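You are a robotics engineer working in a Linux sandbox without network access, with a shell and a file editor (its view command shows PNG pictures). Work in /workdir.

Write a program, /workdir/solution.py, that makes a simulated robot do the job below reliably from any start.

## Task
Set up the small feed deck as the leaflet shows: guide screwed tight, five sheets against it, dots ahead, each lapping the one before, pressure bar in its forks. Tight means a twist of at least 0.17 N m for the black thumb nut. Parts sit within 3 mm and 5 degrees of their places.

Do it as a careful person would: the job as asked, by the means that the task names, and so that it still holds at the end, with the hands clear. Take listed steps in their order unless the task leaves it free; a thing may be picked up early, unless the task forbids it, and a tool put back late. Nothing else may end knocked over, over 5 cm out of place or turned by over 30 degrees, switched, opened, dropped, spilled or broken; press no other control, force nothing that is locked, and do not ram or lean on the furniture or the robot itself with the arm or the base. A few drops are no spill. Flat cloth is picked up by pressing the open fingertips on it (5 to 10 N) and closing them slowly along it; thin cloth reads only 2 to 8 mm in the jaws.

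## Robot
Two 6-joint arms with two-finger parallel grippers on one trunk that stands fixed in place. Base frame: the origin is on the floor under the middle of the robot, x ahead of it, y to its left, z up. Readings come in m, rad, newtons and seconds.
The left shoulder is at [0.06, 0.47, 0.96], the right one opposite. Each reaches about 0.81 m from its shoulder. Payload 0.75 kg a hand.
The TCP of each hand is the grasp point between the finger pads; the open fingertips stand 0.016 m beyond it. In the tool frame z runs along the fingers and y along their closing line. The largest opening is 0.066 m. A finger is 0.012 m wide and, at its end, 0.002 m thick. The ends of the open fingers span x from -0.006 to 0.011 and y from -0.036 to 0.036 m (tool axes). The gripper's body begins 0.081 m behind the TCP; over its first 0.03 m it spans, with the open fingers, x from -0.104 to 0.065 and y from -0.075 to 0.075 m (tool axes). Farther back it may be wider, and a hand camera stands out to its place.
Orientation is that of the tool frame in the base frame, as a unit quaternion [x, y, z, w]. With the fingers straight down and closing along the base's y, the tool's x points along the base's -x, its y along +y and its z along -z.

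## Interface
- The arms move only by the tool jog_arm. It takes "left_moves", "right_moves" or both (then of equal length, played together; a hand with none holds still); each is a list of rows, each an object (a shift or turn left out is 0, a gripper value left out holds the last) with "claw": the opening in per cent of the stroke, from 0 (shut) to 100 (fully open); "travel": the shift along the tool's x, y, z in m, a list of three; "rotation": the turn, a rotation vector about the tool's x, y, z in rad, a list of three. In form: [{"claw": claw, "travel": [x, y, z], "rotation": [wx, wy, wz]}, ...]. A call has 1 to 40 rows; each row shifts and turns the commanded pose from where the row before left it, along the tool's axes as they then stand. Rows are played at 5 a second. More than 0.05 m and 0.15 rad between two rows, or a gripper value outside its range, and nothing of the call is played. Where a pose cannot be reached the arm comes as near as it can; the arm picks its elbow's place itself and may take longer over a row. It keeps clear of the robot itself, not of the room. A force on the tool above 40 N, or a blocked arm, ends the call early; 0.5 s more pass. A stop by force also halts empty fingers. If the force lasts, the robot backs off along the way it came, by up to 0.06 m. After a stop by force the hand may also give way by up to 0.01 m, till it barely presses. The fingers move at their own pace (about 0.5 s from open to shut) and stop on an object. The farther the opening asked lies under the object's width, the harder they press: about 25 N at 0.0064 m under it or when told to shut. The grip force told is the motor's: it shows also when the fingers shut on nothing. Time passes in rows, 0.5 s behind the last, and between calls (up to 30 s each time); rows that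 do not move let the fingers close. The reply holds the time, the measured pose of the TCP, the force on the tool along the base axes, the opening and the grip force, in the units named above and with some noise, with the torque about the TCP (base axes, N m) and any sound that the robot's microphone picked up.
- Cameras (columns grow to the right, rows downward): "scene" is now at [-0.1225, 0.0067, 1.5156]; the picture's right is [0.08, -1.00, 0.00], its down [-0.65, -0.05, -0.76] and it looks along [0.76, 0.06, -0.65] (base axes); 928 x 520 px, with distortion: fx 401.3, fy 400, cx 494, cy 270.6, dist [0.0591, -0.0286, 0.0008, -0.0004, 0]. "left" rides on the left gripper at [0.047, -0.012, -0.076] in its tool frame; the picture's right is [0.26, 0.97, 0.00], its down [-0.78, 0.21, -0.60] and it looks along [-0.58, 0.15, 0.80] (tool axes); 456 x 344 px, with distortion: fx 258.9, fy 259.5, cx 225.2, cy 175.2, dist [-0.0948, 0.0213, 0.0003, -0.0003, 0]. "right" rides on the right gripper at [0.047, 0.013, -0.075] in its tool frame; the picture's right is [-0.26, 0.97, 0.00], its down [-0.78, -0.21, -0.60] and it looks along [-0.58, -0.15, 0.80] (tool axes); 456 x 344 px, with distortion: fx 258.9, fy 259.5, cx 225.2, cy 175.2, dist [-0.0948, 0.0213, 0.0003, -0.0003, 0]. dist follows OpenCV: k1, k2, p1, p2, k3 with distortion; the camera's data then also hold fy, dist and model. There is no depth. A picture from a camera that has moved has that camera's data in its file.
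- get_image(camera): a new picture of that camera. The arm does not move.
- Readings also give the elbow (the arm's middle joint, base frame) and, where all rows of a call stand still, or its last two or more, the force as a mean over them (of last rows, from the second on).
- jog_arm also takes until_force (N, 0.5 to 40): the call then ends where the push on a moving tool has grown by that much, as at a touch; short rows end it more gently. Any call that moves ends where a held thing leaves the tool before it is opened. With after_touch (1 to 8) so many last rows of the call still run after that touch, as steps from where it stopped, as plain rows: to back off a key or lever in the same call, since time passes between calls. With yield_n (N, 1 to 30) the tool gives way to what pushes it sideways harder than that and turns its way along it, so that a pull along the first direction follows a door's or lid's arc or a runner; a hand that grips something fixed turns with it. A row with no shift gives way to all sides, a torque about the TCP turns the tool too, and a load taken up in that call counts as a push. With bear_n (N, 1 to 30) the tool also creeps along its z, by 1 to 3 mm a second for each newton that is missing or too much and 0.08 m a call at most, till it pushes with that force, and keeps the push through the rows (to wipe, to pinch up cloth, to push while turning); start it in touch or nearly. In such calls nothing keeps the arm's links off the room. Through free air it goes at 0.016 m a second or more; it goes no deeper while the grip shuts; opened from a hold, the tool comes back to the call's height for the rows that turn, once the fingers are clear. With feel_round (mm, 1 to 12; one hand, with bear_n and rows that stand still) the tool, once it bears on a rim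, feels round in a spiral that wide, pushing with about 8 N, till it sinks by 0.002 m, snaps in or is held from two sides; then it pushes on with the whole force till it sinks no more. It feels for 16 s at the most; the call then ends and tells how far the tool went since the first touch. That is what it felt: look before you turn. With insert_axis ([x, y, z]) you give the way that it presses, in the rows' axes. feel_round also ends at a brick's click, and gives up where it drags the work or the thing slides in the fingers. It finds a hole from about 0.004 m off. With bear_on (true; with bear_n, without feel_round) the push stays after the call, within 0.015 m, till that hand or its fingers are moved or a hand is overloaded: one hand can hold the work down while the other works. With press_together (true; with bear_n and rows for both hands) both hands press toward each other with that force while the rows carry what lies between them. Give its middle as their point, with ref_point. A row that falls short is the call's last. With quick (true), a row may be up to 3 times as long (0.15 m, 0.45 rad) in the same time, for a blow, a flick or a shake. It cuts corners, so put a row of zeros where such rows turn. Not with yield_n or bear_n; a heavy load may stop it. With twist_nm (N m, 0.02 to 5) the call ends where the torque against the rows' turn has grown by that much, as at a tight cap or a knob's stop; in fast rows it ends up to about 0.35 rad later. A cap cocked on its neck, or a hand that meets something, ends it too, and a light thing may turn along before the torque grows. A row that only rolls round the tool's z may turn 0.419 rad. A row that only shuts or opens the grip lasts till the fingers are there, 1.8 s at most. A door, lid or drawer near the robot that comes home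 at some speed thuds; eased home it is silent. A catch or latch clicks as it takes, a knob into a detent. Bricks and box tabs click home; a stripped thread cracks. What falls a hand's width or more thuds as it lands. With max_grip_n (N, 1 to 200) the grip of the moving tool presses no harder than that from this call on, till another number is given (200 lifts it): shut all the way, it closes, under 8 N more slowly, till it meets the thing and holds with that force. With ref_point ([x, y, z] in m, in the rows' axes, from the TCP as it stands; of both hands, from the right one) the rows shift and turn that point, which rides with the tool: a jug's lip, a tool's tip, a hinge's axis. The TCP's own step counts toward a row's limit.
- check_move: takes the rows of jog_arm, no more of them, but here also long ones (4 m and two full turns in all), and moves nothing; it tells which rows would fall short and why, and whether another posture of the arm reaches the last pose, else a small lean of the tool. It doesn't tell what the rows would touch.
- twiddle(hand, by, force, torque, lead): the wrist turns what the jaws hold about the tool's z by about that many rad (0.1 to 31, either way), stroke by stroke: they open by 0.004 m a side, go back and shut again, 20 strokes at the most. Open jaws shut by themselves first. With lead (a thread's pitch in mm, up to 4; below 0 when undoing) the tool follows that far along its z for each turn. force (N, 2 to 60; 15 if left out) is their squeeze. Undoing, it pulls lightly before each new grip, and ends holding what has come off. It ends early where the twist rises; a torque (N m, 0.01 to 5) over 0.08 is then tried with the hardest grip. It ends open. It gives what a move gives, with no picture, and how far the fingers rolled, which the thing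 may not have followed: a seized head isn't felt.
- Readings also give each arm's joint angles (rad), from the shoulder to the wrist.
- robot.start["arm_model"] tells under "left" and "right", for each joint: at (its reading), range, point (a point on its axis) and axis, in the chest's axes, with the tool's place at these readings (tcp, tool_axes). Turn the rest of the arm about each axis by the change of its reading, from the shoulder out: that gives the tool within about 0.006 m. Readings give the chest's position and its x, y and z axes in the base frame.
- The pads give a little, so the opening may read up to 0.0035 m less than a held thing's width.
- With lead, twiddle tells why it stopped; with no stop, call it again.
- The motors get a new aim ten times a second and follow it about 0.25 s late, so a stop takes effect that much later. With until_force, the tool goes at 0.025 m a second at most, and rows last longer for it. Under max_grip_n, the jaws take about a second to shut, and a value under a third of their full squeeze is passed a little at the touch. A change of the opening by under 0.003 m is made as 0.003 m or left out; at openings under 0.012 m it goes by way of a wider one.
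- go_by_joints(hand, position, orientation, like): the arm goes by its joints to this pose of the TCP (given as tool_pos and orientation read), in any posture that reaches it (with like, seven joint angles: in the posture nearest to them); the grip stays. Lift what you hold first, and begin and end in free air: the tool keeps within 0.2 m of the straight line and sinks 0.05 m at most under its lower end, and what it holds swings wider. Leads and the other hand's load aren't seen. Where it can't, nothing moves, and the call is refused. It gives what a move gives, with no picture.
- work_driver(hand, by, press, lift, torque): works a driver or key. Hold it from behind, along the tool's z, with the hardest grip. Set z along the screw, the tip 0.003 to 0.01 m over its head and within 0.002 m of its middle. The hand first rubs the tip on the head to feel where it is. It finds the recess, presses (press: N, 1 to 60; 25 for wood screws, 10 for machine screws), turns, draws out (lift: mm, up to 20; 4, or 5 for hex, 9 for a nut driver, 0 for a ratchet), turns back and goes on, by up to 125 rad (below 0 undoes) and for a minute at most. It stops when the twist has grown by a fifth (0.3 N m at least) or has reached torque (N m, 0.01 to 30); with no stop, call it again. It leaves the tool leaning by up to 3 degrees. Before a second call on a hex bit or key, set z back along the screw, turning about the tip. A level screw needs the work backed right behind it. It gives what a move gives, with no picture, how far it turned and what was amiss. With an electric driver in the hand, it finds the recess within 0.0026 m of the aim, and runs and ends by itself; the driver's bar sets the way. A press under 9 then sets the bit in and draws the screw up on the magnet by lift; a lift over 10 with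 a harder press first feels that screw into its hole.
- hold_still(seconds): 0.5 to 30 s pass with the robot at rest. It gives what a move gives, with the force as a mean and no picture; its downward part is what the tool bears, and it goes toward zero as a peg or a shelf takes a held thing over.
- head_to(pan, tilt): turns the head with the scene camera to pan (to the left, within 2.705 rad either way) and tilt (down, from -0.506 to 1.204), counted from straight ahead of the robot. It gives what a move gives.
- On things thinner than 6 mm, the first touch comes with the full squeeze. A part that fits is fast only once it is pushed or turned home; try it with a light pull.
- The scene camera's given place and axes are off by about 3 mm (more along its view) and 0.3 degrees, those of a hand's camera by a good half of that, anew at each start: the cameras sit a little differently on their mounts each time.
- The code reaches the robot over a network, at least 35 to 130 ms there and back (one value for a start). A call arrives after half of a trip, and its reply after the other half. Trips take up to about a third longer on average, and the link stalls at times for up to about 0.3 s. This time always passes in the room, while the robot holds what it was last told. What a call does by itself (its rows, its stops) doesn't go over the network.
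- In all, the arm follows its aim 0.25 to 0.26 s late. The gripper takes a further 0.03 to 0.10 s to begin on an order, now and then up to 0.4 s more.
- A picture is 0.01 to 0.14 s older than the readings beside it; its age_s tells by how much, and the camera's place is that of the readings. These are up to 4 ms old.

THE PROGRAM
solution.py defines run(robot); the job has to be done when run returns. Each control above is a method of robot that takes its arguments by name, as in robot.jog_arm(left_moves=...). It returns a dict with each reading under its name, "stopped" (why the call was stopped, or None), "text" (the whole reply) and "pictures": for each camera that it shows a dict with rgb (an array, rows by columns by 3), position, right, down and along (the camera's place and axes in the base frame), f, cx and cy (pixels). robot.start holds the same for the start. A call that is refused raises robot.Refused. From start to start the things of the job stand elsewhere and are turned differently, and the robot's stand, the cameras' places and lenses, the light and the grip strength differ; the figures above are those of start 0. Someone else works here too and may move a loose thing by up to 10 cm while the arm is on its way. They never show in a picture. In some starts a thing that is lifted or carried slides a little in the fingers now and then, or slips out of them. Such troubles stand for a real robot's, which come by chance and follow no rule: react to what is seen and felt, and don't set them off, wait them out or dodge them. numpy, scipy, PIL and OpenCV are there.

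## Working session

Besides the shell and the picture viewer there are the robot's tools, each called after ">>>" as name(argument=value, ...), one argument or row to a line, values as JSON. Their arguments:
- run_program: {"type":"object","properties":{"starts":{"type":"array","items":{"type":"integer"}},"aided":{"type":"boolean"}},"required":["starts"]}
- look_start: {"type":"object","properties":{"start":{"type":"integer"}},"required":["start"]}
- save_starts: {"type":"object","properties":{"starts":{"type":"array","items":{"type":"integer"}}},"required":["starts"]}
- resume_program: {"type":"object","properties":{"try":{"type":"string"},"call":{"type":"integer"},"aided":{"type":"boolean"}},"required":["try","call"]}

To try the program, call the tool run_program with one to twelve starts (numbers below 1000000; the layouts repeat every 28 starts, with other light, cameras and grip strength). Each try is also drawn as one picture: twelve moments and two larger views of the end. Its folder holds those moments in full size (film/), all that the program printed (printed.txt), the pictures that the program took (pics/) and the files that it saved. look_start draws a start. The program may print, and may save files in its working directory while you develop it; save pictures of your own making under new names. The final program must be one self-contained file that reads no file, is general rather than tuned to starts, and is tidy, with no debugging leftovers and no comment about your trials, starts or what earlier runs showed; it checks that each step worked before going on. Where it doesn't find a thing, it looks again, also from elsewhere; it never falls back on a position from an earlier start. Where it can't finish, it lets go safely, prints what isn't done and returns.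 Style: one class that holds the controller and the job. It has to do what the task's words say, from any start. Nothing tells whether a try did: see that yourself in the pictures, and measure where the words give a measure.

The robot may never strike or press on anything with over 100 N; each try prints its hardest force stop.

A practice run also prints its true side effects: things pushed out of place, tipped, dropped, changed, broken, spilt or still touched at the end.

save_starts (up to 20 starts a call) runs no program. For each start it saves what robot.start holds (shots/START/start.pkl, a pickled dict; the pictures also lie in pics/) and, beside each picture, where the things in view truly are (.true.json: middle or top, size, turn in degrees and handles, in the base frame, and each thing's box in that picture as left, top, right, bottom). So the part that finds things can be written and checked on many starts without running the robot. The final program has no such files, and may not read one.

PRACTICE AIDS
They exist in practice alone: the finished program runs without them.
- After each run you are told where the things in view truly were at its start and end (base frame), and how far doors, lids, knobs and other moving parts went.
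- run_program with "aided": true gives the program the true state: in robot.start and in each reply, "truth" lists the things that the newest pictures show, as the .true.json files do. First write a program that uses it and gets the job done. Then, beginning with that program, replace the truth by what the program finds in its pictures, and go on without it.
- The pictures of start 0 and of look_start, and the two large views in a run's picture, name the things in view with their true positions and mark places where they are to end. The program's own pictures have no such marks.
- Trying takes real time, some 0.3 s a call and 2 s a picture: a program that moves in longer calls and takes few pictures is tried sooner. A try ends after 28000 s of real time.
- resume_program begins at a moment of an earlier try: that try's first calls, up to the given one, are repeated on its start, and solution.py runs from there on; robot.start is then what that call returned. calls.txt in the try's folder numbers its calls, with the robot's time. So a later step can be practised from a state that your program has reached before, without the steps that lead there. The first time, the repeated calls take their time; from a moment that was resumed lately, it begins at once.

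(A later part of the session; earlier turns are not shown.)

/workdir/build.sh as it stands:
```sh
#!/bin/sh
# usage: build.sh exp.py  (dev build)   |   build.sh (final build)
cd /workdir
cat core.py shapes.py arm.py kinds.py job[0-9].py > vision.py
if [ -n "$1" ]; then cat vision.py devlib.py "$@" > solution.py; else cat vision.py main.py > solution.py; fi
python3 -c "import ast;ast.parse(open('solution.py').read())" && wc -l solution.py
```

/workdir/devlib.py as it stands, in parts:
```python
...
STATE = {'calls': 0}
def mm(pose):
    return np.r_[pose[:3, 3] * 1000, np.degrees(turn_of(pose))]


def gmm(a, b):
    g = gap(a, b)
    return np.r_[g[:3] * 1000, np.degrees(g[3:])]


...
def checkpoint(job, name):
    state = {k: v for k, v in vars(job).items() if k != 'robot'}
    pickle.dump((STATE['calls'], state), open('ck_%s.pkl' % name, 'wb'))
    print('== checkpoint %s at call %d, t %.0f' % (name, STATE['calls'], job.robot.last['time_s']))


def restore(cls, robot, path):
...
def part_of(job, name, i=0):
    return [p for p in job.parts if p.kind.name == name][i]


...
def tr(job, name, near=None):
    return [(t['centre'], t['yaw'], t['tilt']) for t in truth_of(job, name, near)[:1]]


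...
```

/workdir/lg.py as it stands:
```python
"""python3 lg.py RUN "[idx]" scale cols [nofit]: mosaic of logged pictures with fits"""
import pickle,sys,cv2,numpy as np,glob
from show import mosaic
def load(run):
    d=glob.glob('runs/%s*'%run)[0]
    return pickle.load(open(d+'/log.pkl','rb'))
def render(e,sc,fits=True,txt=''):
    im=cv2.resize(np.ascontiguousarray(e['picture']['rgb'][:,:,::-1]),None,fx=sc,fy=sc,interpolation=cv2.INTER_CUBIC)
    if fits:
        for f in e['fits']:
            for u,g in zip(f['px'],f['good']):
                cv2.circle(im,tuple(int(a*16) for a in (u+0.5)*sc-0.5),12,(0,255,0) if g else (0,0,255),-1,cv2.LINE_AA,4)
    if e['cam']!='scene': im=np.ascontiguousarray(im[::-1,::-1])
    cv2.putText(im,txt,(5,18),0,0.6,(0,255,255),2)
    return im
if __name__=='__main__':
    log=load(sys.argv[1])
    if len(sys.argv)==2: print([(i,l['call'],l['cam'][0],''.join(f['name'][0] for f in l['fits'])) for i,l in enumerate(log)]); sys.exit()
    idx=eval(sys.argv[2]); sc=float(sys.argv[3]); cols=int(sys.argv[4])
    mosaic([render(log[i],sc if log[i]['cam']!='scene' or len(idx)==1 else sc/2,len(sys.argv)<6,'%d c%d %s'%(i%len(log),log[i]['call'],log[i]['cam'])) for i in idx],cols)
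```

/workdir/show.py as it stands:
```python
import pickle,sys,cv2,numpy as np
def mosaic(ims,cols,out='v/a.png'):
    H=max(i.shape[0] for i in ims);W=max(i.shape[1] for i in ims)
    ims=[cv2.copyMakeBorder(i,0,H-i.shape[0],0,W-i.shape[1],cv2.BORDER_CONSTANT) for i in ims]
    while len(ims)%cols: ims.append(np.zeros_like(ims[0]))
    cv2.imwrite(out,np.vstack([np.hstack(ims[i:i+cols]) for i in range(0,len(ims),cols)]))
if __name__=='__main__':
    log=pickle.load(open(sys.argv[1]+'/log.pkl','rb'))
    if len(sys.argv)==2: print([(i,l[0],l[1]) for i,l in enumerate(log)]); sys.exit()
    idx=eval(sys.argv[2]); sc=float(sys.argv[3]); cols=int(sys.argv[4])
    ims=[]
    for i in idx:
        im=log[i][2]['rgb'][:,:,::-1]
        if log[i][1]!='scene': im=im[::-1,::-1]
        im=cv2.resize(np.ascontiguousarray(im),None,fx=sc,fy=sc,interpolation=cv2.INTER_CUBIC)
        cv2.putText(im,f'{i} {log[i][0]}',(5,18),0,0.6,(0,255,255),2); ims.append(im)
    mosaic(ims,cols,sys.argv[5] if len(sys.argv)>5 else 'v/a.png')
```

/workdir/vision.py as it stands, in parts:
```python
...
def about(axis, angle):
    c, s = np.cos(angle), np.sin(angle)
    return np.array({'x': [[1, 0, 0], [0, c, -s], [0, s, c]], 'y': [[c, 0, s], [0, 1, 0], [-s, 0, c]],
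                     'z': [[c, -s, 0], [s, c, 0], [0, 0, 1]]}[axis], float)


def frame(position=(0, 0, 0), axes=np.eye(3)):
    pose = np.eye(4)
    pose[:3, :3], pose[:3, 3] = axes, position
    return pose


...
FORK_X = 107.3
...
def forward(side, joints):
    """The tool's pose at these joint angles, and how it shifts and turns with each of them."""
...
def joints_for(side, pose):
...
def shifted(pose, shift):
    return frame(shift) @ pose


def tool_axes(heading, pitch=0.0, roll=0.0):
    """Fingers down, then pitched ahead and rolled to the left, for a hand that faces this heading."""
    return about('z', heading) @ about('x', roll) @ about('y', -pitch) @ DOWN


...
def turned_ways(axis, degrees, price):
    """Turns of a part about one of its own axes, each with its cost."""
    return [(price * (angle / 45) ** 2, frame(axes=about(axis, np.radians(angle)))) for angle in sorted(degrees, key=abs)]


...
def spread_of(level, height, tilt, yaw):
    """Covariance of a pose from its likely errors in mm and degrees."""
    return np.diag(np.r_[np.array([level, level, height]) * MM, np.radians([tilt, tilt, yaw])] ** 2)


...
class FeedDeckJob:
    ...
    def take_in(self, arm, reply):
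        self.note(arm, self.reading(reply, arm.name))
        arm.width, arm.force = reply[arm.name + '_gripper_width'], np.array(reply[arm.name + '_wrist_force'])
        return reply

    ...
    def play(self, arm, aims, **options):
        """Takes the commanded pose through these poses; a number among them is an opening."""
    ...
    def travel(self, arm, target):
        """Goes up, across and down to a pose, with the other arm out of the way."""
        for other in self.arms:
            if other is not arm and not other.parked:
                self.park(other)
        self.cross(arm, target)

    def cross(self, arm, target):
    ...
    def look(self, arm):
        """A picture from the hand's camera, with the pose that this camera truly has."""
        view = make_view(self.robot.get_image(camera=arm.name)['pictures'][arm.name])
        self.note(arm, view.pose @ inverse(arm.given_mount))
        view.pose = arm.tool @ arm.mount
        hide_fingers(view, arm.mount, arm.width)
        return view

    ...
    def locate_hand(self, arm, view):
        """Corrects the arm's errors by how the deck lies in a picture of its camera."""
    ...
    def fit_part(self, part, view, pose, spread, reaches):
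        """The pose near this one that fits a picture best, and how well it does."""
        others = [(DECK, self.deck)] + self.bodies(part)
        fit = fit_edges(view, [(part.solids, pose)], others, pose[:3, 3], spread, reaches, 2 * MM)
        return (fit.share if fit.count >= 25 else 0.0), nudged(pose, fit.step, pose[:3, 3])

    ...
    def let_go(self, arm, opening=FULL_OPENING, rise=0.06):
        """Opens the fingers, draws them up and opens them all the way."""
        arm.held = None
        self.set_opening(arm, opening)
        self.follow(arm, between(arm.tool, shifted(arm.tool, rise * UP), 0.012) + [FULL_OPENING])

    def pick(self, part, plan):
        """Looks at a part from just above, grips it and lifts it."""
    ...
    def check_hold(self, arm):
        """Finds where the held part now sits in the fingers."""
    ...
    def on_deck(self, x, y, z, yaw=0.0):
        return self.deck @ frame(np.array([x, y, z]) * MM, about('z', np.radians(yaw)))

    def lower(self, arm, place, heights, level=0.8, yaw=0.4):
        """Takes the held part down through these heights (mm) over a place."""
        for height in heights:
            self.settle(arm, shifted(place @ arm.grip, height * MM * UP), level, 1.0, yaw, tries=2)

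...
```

>>> resume_program(
  try="runs/023_start10",
  call=81,
  aided=true,
)

```text
start 10: the program ran to its end; ended at 211 s after 62 calls; force stops 0; side effects: none; picture: runs/029_start10/film.png
truly, at the start (base frame, m): small feed deck middle [0.377, -0.1, 0.774], turned -90.0 degrees; aluminium guide middle [0.372, -0.295, 0.746], turned -90.0 degrees; small tag sheet middle [0.312, 0.09, 0.746], turned 2.0 degrees; small tag sheet middle [0.312, 0.174, 0.746], turned -1.0 degrees; small tag sheet middle [0.312, 0.258, 0.746], turned 1.0 degrees; small tag sheet middle [0.492, 0.148, 0.746], turned -2.0 degrees; small tag sheet middle [0.492, 0.232, 0.746], turned 1.0 degrees; pressure bar middle [0.402, -0.449, 0.758], turned 0.0 degrees; black thumb nut middle [0.233, -0.258, 0.743], turned 98.0 degrees; black thumb nut middle [0.512, -0.304, 0.743], turned -109.0 degrees; feed deck board middle [0.482, -0.1, 0.742], turned -90.0 degrees
truly, at the end (base frame, m): small feed deck middle [0.377, -0.1, 0.774], turned -90.0 degrees; aluminium guide middle [0.379, -0.021, 0.782], turned -90.0 degrees; small tag sheet middle [0.431, -0.131, 0.778], turned -90.0 degrees; small tag sheet middle [0.312, 0.174, 0.746], turned -1.0 degrees; small tag sheet middle [0.312, 0.258, 0.746], turned 1.0 degrees; small tag sheet middle [0.388, -0.13, 0.78], turned -90.0 degrees; small tag sheet middle [0.492, 0.232, 0.746], turned 1.0 degrees; pressure bar middle [0.402, -0.449, 0.758], turned 0.0 degrees; black thumb nut middle [0.233, -0.258, 0.743], turned 98.0 degrees; black thumb nut middle [0.512, -0.304, 0.743], turned -109.0 degrees; feed deck board middle [0.482, -0.1, 0.742], turned -90.0 degrees; feed deck leaflet middle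 [0.658, -0.1, 0.869], turned -90.0 degrees; folded red t-shirt middle [0.381, -0.625, 0.761], turned -89.0 degrees; folded red t-shirt middle [0.38, -0.633, 0.74], turned -91.0 degrees
 0.1 0.1 0.3 0.1 0.1]
hold True [-0.2 -0.1  1.3  0.1 -0.2  0.2] [([0.312, 0.088, 0.783], 2.0, 0)]
      pic 3 right fit DECK share 0.97 n 275 rms 0.38 step [ 0.6 -0.8  0.1  0.1 -0.2 -0. ] sd [0.4 0.2 0.3 0.2 0.1 0.1]
      pic 3 right fit SHEET share 0.91 n 261 rms 0.41 step [-0.   0.   0.   0.  -0.1  0. ] sd [0.1 0.2 0.1 0.1 0.3 0.1]
hold True [-0.2 -0.1  1.3  0.  -0.2  0.2] [([0.432, -0.131, 0.822], -90.0, 1)]
before [-0.2 -0.6  7.4  0.3 -0.2  0. ] [([0.432, -0.13, 0.785], -90.0, 0)] [ 433.8 -128.   777.6]
after 0.93 [-0.3  0.2  0.8 -0.2 -0.3 -0. ] [([0.431, -0.131, 0.778], -90.0, 0)]
2 1.052803355806939 left [ -4.9   0.   15.    0.  140.    0. ]
      pic 6 left fit DECK share 0.00 n 0 rms 9.00 step [0. 0. 0. 0. 0. 0.] sd [2.  1.6 1.2 0.3 0.3 0.3]
      pic 6 left fit SHEET share 0.99 n 274 rms 0.31 step [-0.8 -1.   0.7 -0.4  0.2 -0.1] sd [0.3 0.1 0.3 0.4 0.2 0.1]
      pic 7 left fit SHEET share 0.89 n 330 rms 0.35 step [ 0.3  0.  -0.6 -0.1 -0.  -0.1] sd [0.1 0.1 0.1 0.2 0.1 0.1]
pick True 0.0533 10.5 [-0.3 -0.5  0.7  0.1  0.1 -0. ]
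      pic 8 left fit DECK share 0.00 n 0 rms 9.00 step [0. 0. 0. 0. 0. 0.] sd [2.1 1.6 1.2 0.3 0.3 0.3]
      pic 8 left fit SHEET share 0.82 n 215 rms 0.39 step [-0.9 -0.8  0.4  0.9  0.2 -0.1] sd [0.1 0.1 0.1 0.5 0.1 0.1]
hold True [ 0.5  0.4  0.3 -0.8 -0.1  0.1] [([0.494, 0.146, 0.79], -2.0, 1)]
      pic 9 left fit DECK share 0.97 n 301 rms 0.35 step [-0.1 -0.7  0.8  0.   0.   0. ] sd [0.6 0.3 0.3 0.1 0.1 0.1]
      pic 9 left fit SHEET share 0.89 n 256 rms 0.37 step [-0.1  0.1 -0.1  0.  -0.1 -0. ] sd [0.1 0.1 0.1 0.1 0.4 0.1]
hold True [ 0.6  0.5  0.3 -1.  -0.1  0.1] [([0.386, -0.131, 0.809], -90.0, 1)]
before [ 0.6  0.   7.5 -0.  -0.2 -0.1] [([0.388, -0.131, 0.785], -90.0, 1)] [ 388.8 -128.   777.6]
after 0.97 [ 1.1 -0.1  2.4  0.1 -2.8 -0.3] [([0.388, -0.13, 0.78], -90.0, 3)]
Traceback (most recent call last):
  File "solution.py", line 1167, in run
    dev_run(spy)
    ~~~~~~~^^^^^
  File "solution.py", line 1198, in dev_run
    print(k, plan.cost, plan.arm.name, mm(plan.grip))
                        ^^^^^^^^
AttributeError: 'types.SimpleNamespace' object has no attribute 'arm'
Traceback (most recent call last):
  File "solution.py", line 1167, in run
    dev_run(spy)
    ~~~~~~~^^^^^
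  File "solution.py", line 1198, in dev_run
    print(k, plan.cost, plan.arm.name, mm(plan.grip))
                        ^^^^^^^^
AttributeError: 'types.SimpleNamespace' object has no attribute 'arm'

calls 143 pictures 12 cpu 4 t 211
```

```bash
cd /workdir && cat runs/029*/printed.txt | head -22; python3 lg.py 029
```

```text
1 0.7131284521233361 right [-11.9   0.   15.2   0.  158.    0. ]
      pic 0 right fit DECK share 0.79 n 275 rms 0.48 step [ 0.7 -0.4 -0.9 -0.2 -0.1  0. ] sd [0.2 0.3 0.4 0.2 0.1 0.1]
      pic 0 right fit SHEET share 0.97 n 353 rms 0.39 step [-0.8 -1.4  0.2  0.2 -0.1 -0.1] sd [0.3 0.1 0.3 0.5 0.2 0.1]
      pic 1 right fit SHEET share 0.92 n 318 rms 0.38 step [ 0.7 -0.3 -0.2 -0.   0.2 -0. ] sd [0.1 0.1 0.1 0.2 0.1 0.1]
pick True 0.0536 5.8 [-0.4 -0.1  1.1 -0.1 -0.2  0.2]
      pic 2 right fit DECK share 0.73 n 207 rms 0.48 step [-0.1 -0.2 -0.4 -0.  -0.1  0.1] sd [0.2 0.3 0.3 0.2 0.1 0.1]
      pic 2 right fit SHEET share 0.90 n 259 rms 0.40 step [-0.2  0.  -0.2 -0.2  0.  -0. ] sd [0.2 0.1 0.1 0.3 0.1 0.1]
hold True [-0.2 -0.1  1.3  0.1 -0.2  0.2] [([0.312, 0.088, 0.783], 2.0, 0)]
      pic 3 right fit DECK share 0.97 n 275 rms 0.38 step [ 0.6 -0.8  0.1  0.1 -0.2 -0. ] sd [0.4 0.2 0.3 0.2 0.1 0.1]
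      pic 3 right fit SHEET share 0.91 n 261 rms 0.41 step [-0.   0.   0.   0.  -0.1  0. ] sd [0.1 0.2 0.1 0.1 0.3 0.1]
hold True [-0.2 -0.1  1.3  0.  -0.2  0.2] [([0.432, -0.131, 0.822], -90.0, 1)]
before [-0.2 -0.6  7.4  0.3 -0.2  0. ] [([0.432, -0.13, 0.785], -90.0, 0)] [ 433.8 -128.   777.6]
after 0.93 [-0.3  0.2  0.8 -0.2 -0.3 -0. ] [([0.431, -0.131, 0.778], -90.0, 0)]
2 1.052803355806939 left [ -4.9   0.   15.    0.  140.    0. ]
      pic 6 left fit DECK share 0.00 n 0 rms 9.00 step [0. 0. 0. 0. 0. 0.] sd [2.  1.6 1.2 0.3 0.3 0.3]
      pic 6 left fit SHEET share 0.99 n 274 rms 0.31 step [-0.8 -1.   0.7 -0.4  0.2 -0.1] sd [0.3 0.1 0.3 0.4 0.2 0.1]
      pic 7 left fit SHEET share 0.89 n 330 rms 0.35 step [ 0.3  0.  -0.6 -0.1 -0.  -0.1] sd [0.1 0.1 0.1 0.2 0.1 0.1]
pick True 0.0533 10.5 [-0.3 -0.5  0.7  0.1  0.1 -0. ]
      pic 8 left fit DECK share 0.00 n 0 rms 9.00 step [0. 0. 0. 0. 0. 0.] sd [2.1 1.6 1.2 0.3 0.3 0.3]
      pic 8 left fit SHEET share 0.82 n 215 rms 0.39 step [-0.9 -0.8  0.4  0.9  0.2 -0.1] sd [0.1 0.1 0.1 0.5 0.1 0.1]
hold True [ 0.5  0.4  0.3 -0.8 -0.1  0.1] [([0.494, 0.146, 0.79], -2.0, 1)]
      pic 9 left fit DECK share 0.97 n 301 rms 0.35 step [-0.1 -0.7  0.8  0.   0.   0. ] sd [0.6 0.3 0.3 0.1 0.1 0.1]
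[(0, 83, 'r', 'DS'), (1, 90, 'r', 'S'), (2, 93, 'r', 'DS'), (3, 95, 'r', 'DS'), (4, 105, 'r', ''), (5, 108, 'r', 'DS'), (6, 111, 'l', 'DS'), (7, 122, 'l', 'S'), (8, 125, 'l', 'DS'), (9, 127, 'l', 'DS'), (10, 140, 'l', ''), (11, 143, 'l', 'DS')]
```

```bash
cd /workdir && python3 lg.py 029 "[6,7,10,11]" 1.0 4
```

```text
(no output)
```

View /workdir/v/a.png

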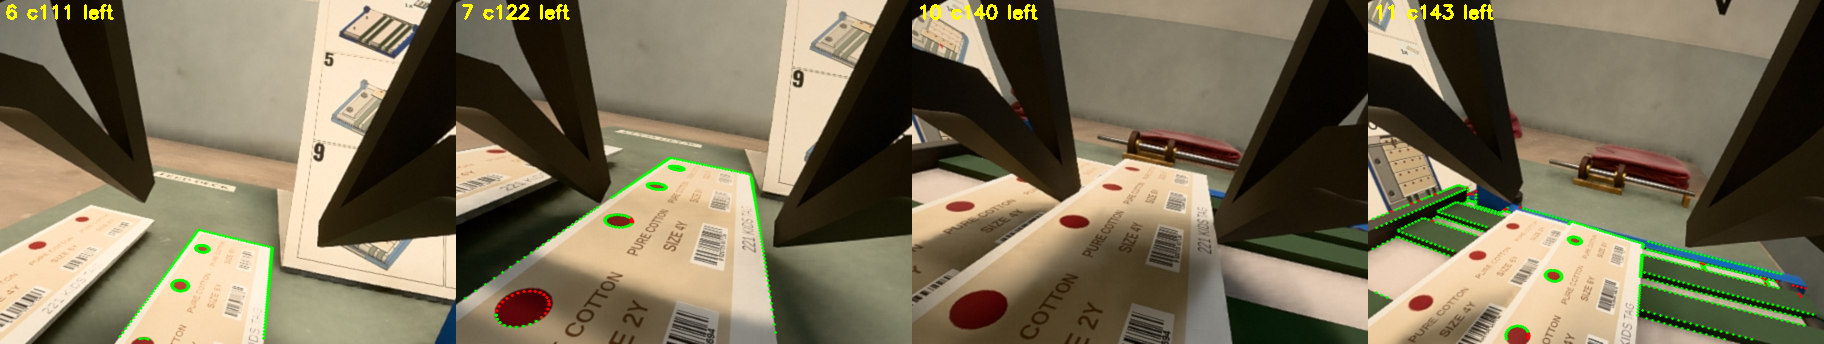

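```bash
cd /workdir
cat > e15.py <<'EOF'


def dev_run(robot):
    job = restore(FeedDeckJob, robot, '/workdir/runs/023_start10/ck_guide.pkl')
    np.set_printoptions(precision=1)
    bar = part_of(job, 'bar')
    final = job.on_deck(FORK_X, 0, 66, -90)
    plan = job.plan(bar, bar.pose, [(c, final @ w) for c, w in turned_ways('x', (0, 15, -15, 30, -30, 45, -45), 1)])
    print(plan.cost, plan.arm.name, mm(plan.grip), gmm(bar.pose, plan.start), gmm(final, plan.place))
    arm = plan.arm
    ok = job.pick(bar, plan)
    print('pick', ok, arm.width, robot.last[arm.name + '_gripper_force'], gmm(plan.grip, arm.grip))
    print('hold', job.check_hold(arm), gmm(plan.grip, arm.grip), tr(job, 'bar'))
    job.travel(arm, shifted(plan.place @ arm.grip, [0, 0, 0.035]))
    print('hold', job.check_hold(arm), gmm(plan.grip, arm.grip), tr(job, 'bar'))
    checkpoint(job, 'bar')
    STATE['verbose'] = False
    job.lower(arm, plan.place, (26, 20, 15), 0.8, 0.3)
    job.look(arm)
    print('before', gmm(plan.place, bar.pose), tr(job, 'bar'), final[:3, 3] * 1000)
    job.lower(arm, plan.place, (11, 7, 3, 1), 1.2, 0.5)
    job.look(arm)
    print('before', gmm(plan.place, bar.pose), tr(job, 'bar'), arm.force)
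    job.let_go(arm, 0.024, 0.07)
    view = job.look(arm)
    STATE['verbose'] = True
    job.locate_hand(arm, view)
    share, bar.pose = job.fit_part(bar, view, final, spread_of(3, 3, 2, 2), (10, 7, 5, 3, 2, 2))
    print('after %.2f' % share, gmm(final, bar.pose), tr(job, 'bar'))
    job.cross(arm, frame(job.on_deck(FORK_X, -121, 150)[:3, 3] + [-0.02, 0, 0], tool_axes(0.0, -0.2)))
    view = job.look(arm)
    job.locate_hand(arm, view)
    share, bar.pose = job.fit_part(bar, view, final, spread_of(3, 3, 2, 2), (10, 7, 5, 3, 2, 2))
    print('after %.2f' % share, gmm(final, bar.pose), tr(job, 'bar'))
EOF
./build.sh e15.py
```

```text
1219 solution.py
```

>>> resume_program(
  try="runs/023_start10",
  call=81,
  aided=true,
)

```text
start 10: the program ran to its end; ended at 179 s after 32 calls; force stops 0; side effects: none; picture: runs/030_start10/film.png
truly, at the start (base frame, m): small feed deck middle [0.377, -0.1, 0.774], turned -90.0 degrees; aluminium guide middle [0.372, -0.295, 0.746], turned -90.0 degrees; small tag sheet middle [0.312, 0.09, 0.746], turned 2.0 degrees; small tag sheet middle [0.312, 0.174, 0.746], turned -1.0 degrees; small tag sheet middle [0.312, 0.258, 0.746], turned 1.0 degrees; small tag sheet middle [0.492, 0.148, 0.746], turned -2.0 degrees; small tag sheet middle [0.492, 0.232, 0.746], turned 1.0 degrees; pressure bar middle [0.402, -0.449, 0.758], turned 0.0 degrees; black thumb nut middle [0.233, -0.258, 0.743], turned 98.0 degrees; black thumb nut middle [0.512, -0.304, 0.743], turned -109.0 degrees; feed deck board middle [0.482, -0.1, 0.742], turned -90.0 degrees
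truly, at the end (base frame, m): small feed deck middle [0.377, -0.1, 0.774], turned -90.0 degrees; aluminium guide middle [0.379, -0.022, 0.782], turned -90.0 degrees; small tag sheet middle [0.312, 0.09, 0.746], turned 2.0 degrees; small tag sheet middle [0.312, 0.174, 0.746], turned -1.0 degrees; small tag sheet middle [0.312, 0.258, 0.746], turned 1.0 degrees; small tag sheet middle [0.492, 0.148, 0.746], turned -2.0 degrees; small tag sheet middle [0.492, 0.232, 0.746], turned 1.0 degrees; pressure bar middle [0.485, -0.099, 0.803], turned -90.0 degrees; black thumb nut middle [0.233, -0.258, 0.743], turned 98.0 degrees; black thumb nut middle [0.512, -0.304, 0.743], turned -109.0 degrees; feed deck board middle [0.482, -0.1, 0.742], turned -90.0 degrees; feed deck leaflet middle [0.658, -0.1, 0.869], turned -90.0 degrees; folded red t-shirt middle [0.381, -0.625, 0.761], turned -89.0 degrees; folded red t-shirt middle [0.38, -0.633, 0.74], turned -91.0 degrees
0.0 right [ 32.   0.   7.   0. 180.   0.] [0. 0. 0. 0. 0. 0.] [0. 0. 0. 0. 0. 0.]
      pic 0 right fit DECK share 0.00 n 0 rms 9.00 step [0. 0. 0. 0. 0. 0.] sd [2.3 1.2 1.2 0.2 0.2 0.2]
      pic 0 right fit BAR share 0.74 n 321 rms 0.41 step [ 3.9  3.1 -1.4  0.   1.2 -2.4] sd [0.1 0.1 0.3 0.7 0.2 0.1]
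      pic 1 right fit BAR share 0.69 n 223 rms 0.46 step [-0.2 -0.   0.4  0.   0.3 -0. ] sd [0.1 0.1 0.1 0.3 0.1 0.1]
pick True 0.0063 23.3 [-1.6 -0.1 -1.6  0.   0.4 -0. ]
      pic 2 right fit DECK share 0.00 n 0 rms 9.00 step [0. 0. 0. 0. 0. 0.] sd [2.3 1.2 1.2 0.2 0.2 0.2]
      pic 2 right fit BAR share 0.80 n 117 rms 0.38 step [-0.1 -0.1 -0.1  0.  -0.  -0.1] sd [0.1 0.1 0.2 1.  0.1 0.1]
hold True [-1.5  0.  -1.5  0.   0.4  0.1] [([0.4, -0.45, 0.796], 0.0, 3)]
      pic 3 right fit DECK share 0.96 n 341 rms 0.35 step [ 0.6 -0.2 -0.1 -0.  -0.1  0. ] sd [0.3 0.3 0.3 0.2 0.2 0.1]
      pic 3 right fit BAR share 0.72 n 103 rms 0.32 step [ 0.  -0.  -0.2  0.1  0.  -0.1] sd [0.1 0.  0.3 0.1 1.  0.1]
hold True [-1.6 -0.  -1.3  0.   0.3  0.2] [([0.487, -0.102, 0.841], -91.0, 2)]
== checkpoint bar at call 95, t 162
before [ 0.9  0.2 14.8  0.2 -0.4  0.1] [([0.485, -0.099, 0.817], -90.0, 2)] [486.1 -98.  802.5]
before [ 0.9  0.1  0.7  0.1 -0.2  0.1] [([0.485, -0.099, 0.803], -90.0, 2)] [-1.  -0.2 -3.8]
      pic 6 right fit DECK share 0.95 n 802 rms 0.42 step [-0.2  0.  -0.3  0.1 -0.   0. ] sd [0.3 0.3 0.3 0.2 0.1 0.1]
      pic 6 right fit BAR share 0.63 n 246 rms 0.43 step [ 0.9  0.1 -0.4 -0.7  0.  -0.1] sd [0.1 0.2 0.5 0.3 2.  0.2]
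after 0.63 [ 0.9  0.1 -0.4 -0.7  0.  -0.1] [([0.485, -0.099, 0.803], -90.0, 2)]
      pic 7 right fit DECK share 0.87 n 429 rms 0.44 step [-0.1  0.1  0.3  0.2  0.   0. ] sd [0.4 0.3 0.3 0.1 0.2 0.1]
      pic 7 right fit BAR share 0.67 n 81 rms 0.55 step [ 1.1  0.9  0.1  0.8 -0.   0.4] sd [0.1 0.5 0.6 0.3 2.  0.2]
after 0.67 [ 1.1  0.9  0.1  0.8 -0.   0.4] [([0.485, -0.099, 0.803], -90.0, 2)]
calls 113 pictures 8 cpu 2 t 179
```

```bash
cd /workdir && cat runs/030*/printed.txt | head -6; python3 lg.py 030 "[0,1,2,3,5,6,7]" 1.0 4
```

```text
0.0 right [ 32.   0.   7.   0. 180.   0.] [0. 0. 0. 0. 0. 0.] [0. 0. 0. 0. 0. 0.]
      pic 0 right fit DECK share 0.00 n 0 rms 9.00 step [0. 0. 0. 0. 0. 0.] sd [2.3 1.2 1.2 0.2 0.2 0.2]
      pic 0 right fit BAR share 0.74 n 321 rms 0.41 step [ 3.9  3.1 -1.4  0.   1.2 -2.4] sd [0.1 0.1 0.3 0.7 0.2 0.1]
      pic 1 right fit BAR share 0.69 n 223 rms 0.46 step [-0.2 -0.   0.4  0.   0.3 -0. ] sd [0.1 0.1 0.1 0.3 0.1 0.1]
pick True 0.0063 23.3 [-1.6 -0.1 -1.6  0.   0.4 -0. ]
      pic 2 right fit DECK share 0.00 n 0 rms 9.00 step [0. 0. 0. 0. 0. 0.] sd [2.3 1.2 1.2 0.2 0.2 0.2]
```

View /workdir/v/a.png

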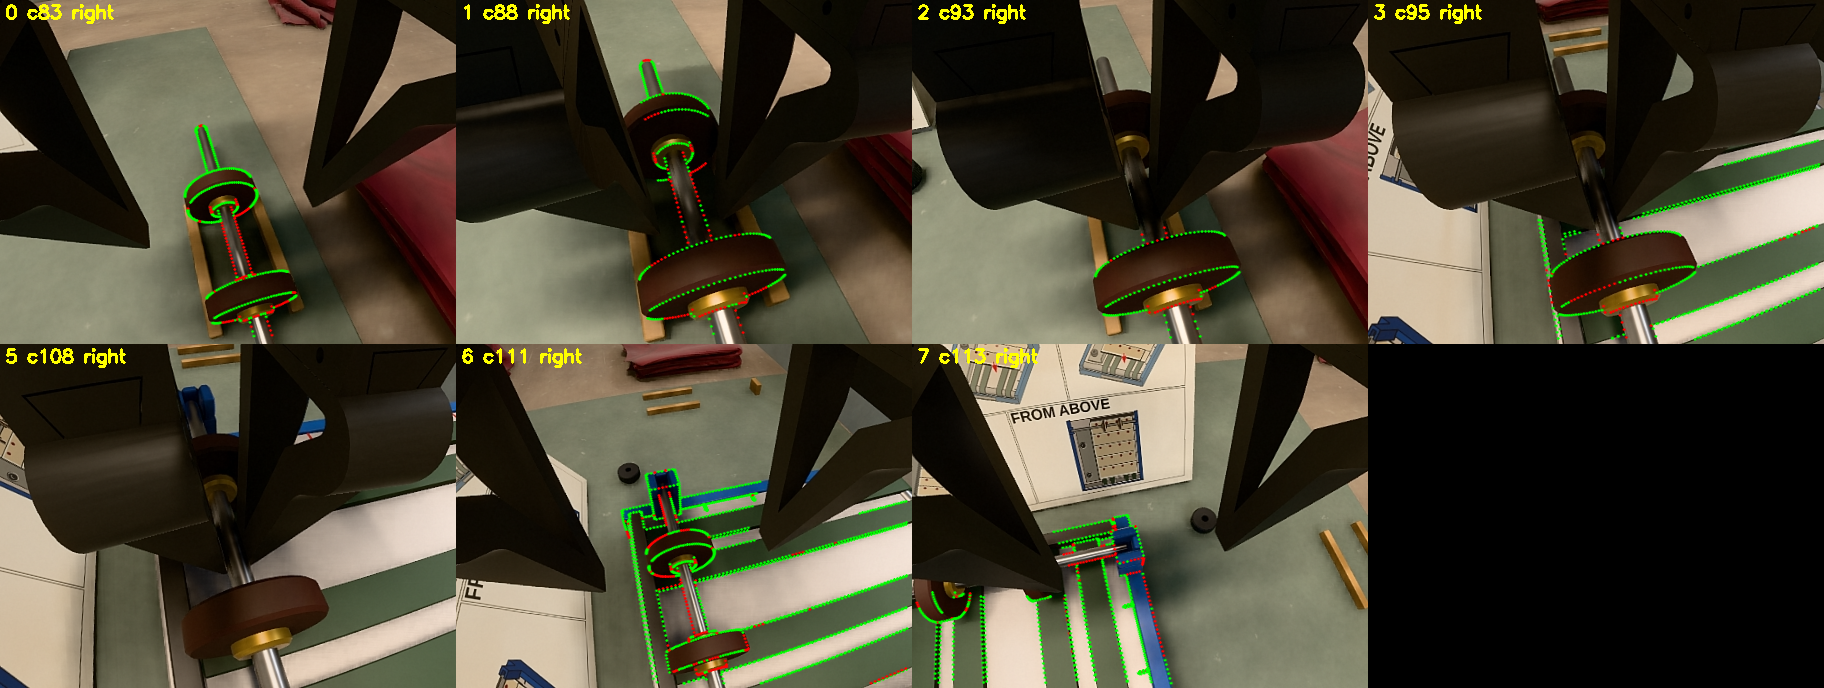

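```bash
cd /workdir
cat > e16.py <<'EOF'


def dev_run(robot):
    job = restore(FeedDeckJob, robot, '/workdir/runs/023_start10/ck_guide.pkl')
    np.set_printoptions(precision=1)
    other, arm = job.arms

    def off(tag):
        print(tag, 'off', 1000 * (joints_for(1, arm.aim) - joints_for(1, arm.read)), 'lead', 1000 * arm.lead, gmm(arm.aim, arm.read))

    def centre():
        res = []
        for s in (1, -1):
            q = joints_for(1, arm.aim)
            job.play(arm, [forward(1, q - s * 0.04)[0], forward(1, q)[0], forward(1, q)[0]])
            res.append(1000 * (joints_for(1, arm.aim) - joints_for(1, arm.read)))
        print('   centre', np.mean(res, 0), 'half', (res[0] - res[1]) / 2)

    job.cross(arm, frame([0.45, -0.12, 0.88], tool_axes(0.7, 0.3)))
    off('start')
    centre()
    for k in range(2):
        target = shifted(arm.aim, [0, 0, 0.002])
        q = joints_for(1, arm.read)
        t0 = robot.last['time_s']
        r = job.take_in(arm, robot.go_by_joints(hand='right', position=target[:3, 3].tolist(), orientation=Rotation.from_matrix(target[:3, :3]).as_quat().tolist(), like=robot.last['right_joint angles']))
        arm.aim = target
        print([l for l in r['text'].split('\n') if not l.startswith(('left_', 'right_', 'chest', 'head'))], r['time_s'] - t0)
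        off('gbj')
        centre()
    r = job.play(arm, [arm.aim @ frame(axes=about('z', 0.14 * (i + 1))) for i in range(10)], twist_nm=0.02)
    arm.aim = arm.read
    off('stopped')
    centre()
    r = job.play(arm, [shifted(arm.aim, [0, 0, 0.02])], until_force=0.5)
    arm.aim = arm.read
    off('stopped')
    centre()
EOF
./build.sh e16.py
```

```text
1223 solution.py
```

>>> resume_program(
  try="runs/023_start10",
  call=81,
  aided=true,
)

```text
start 10: the program ran to its end; ended at 170 s after 15 calls; force stops 0; side effects: none; picture: runs/031_start10/film.png
truly, at the start (base frame, m): small feed deck middle [0.377, -0.1, 0.774], turned -90.0 degrees; aluminium guide middle [0.372, -0.295, 0.746], turned -90.0 degrees; small tag sheet middle [0.312, 0.09, 0.746], turned 2.0 degrees; small tag sheet middle [0.312, 0.174, 0.746], turned -1.0 degrees; small tag sheet middle [0.312, 0.258, 0.746], turned 1.0 degrees; small tag sheet middle [0.492, 0.148, 0.746], turned -2.0 degrees; small tag sheet middle [0.492, 0.232, 0.746], turned 1.0 degrees; pressure bar middle [0.402, -0.449, 0.758], turned 0.0 degrees; black thumb nut middle [0.233, -0.258, 0.743], turned 98.0 degrees; black thumb nut middle [0.512, -0.304, 0.743], turned -109.0 degrees; feed deck board middle [0.482, -0.1, 0.742], turned -90.0 degrees
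truly, at the end (base frame, m): small feed deck middle [0.377, -0.1, 0.774], turned -90.0 degrees; aluminium guide middle [0.379, -0.022, 0.782], turned -90.0 degrees; small tag sheet middle [0.312, 0.09, 0.746], turned 2.0 degrees; small tag sheet middle [0.312, 0.174, 0.746], turned -1.0 degrees; small tag sheet middle [0.312, 0.258, 0.746], turned 1.0 degrees; small tag sheet middle [0.492, 0.148, 0.746], turned -2.0 degrees; small tag sheet middle [0.492, 0.232, 0.746], turned 1.0 degrees; pressure bar middle [0.402, -0.449, 0.758], turned 0.0 degrees; black thumb nut middle [0.233, -0.258, 0.743], turned 98.0 degrees; black thumb nut middle [0.512, -0.304, 0.743], turned -109.0 degrees; feed deck board middle [0.482, -0.1, 0.742], turned -90.0 degrees; feed deck leaflet middle [0.658, -0.1, 0.869], turned -90.0 degrees
start off [ -2.  -22.   14.5  -7.  -13.3  -4.4] lead [  1.4 -11.8   7.7  -9.  -10.2   3.5] [-1.1  1.9 -7.3 -0.4  1.2 -0.3]
   centre [ 0.3 -5.3 -5.2 -8.   1.1  3.6] half [ 2.  13.1  0.5  2.5  9.7  6.1]
['time_s: 150.9'] 0.8000000000000114
gbj off [ -2.8 -22.   -5.8  -0.    0.4  -4.7] lead [  1.4 -11.8   7.7  -9.  -10.2   3.5] [ -3.6  -1.2 -13.2  -1.    1.3  -0.1]
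   centre [ -2.  -25.6  -3.4   0.8  -1.   -2.1] half [ 2.5  8.7 10.   2.2 -0.5  3.9]
['time_s: 154.9'] 0.8000000000000114
gbj off [ -4.9 -33.1 -14.7  -0.5   1.5  -6.9] lead [  1.4 -11.8   7.7  -9.  -10.2   3.5] [ -7.1  -2.7 -21.7  -1.6   2.1  -0.1]
   centre [ -2.2 -24.5  -4.5   3.7  -3.9  -4.4] half [ 2.1 13.3  3.5  4.1  3.1  4.7]
stopped off [0. 0. 0. 0. 0. 0.] lead [  1.4 -11.8   7.7  -9.  -10.2   3.5] [0. 0. 0. 0. 0. 0.]
   centre [ 5.  15.7 -9.7 -4.1  8.6  0.3] half [ 3.2 14.8  3.9 -1.6  4.2  5.1]
   [94] jog_arm stopped: stopped in row 1 (right hand): the force on the tool changed by as much as was asked; the commanded pose now lies on the row's line, as far along as the tool got
stopped off [0. 0. 0. 0. 0. 0.] lead [  1.4 -11.8   7.7  -9.  -10.2   3.5] [0. 0. 0. 0. 0. 0.]
   centre [ 1.9 -7.6 -8.6  1.8 10.3  0.8] half [-0.4 15.9  1.   4.   3.6  1.4]
calls 96 pictures 0 cpu 0 t 170
```

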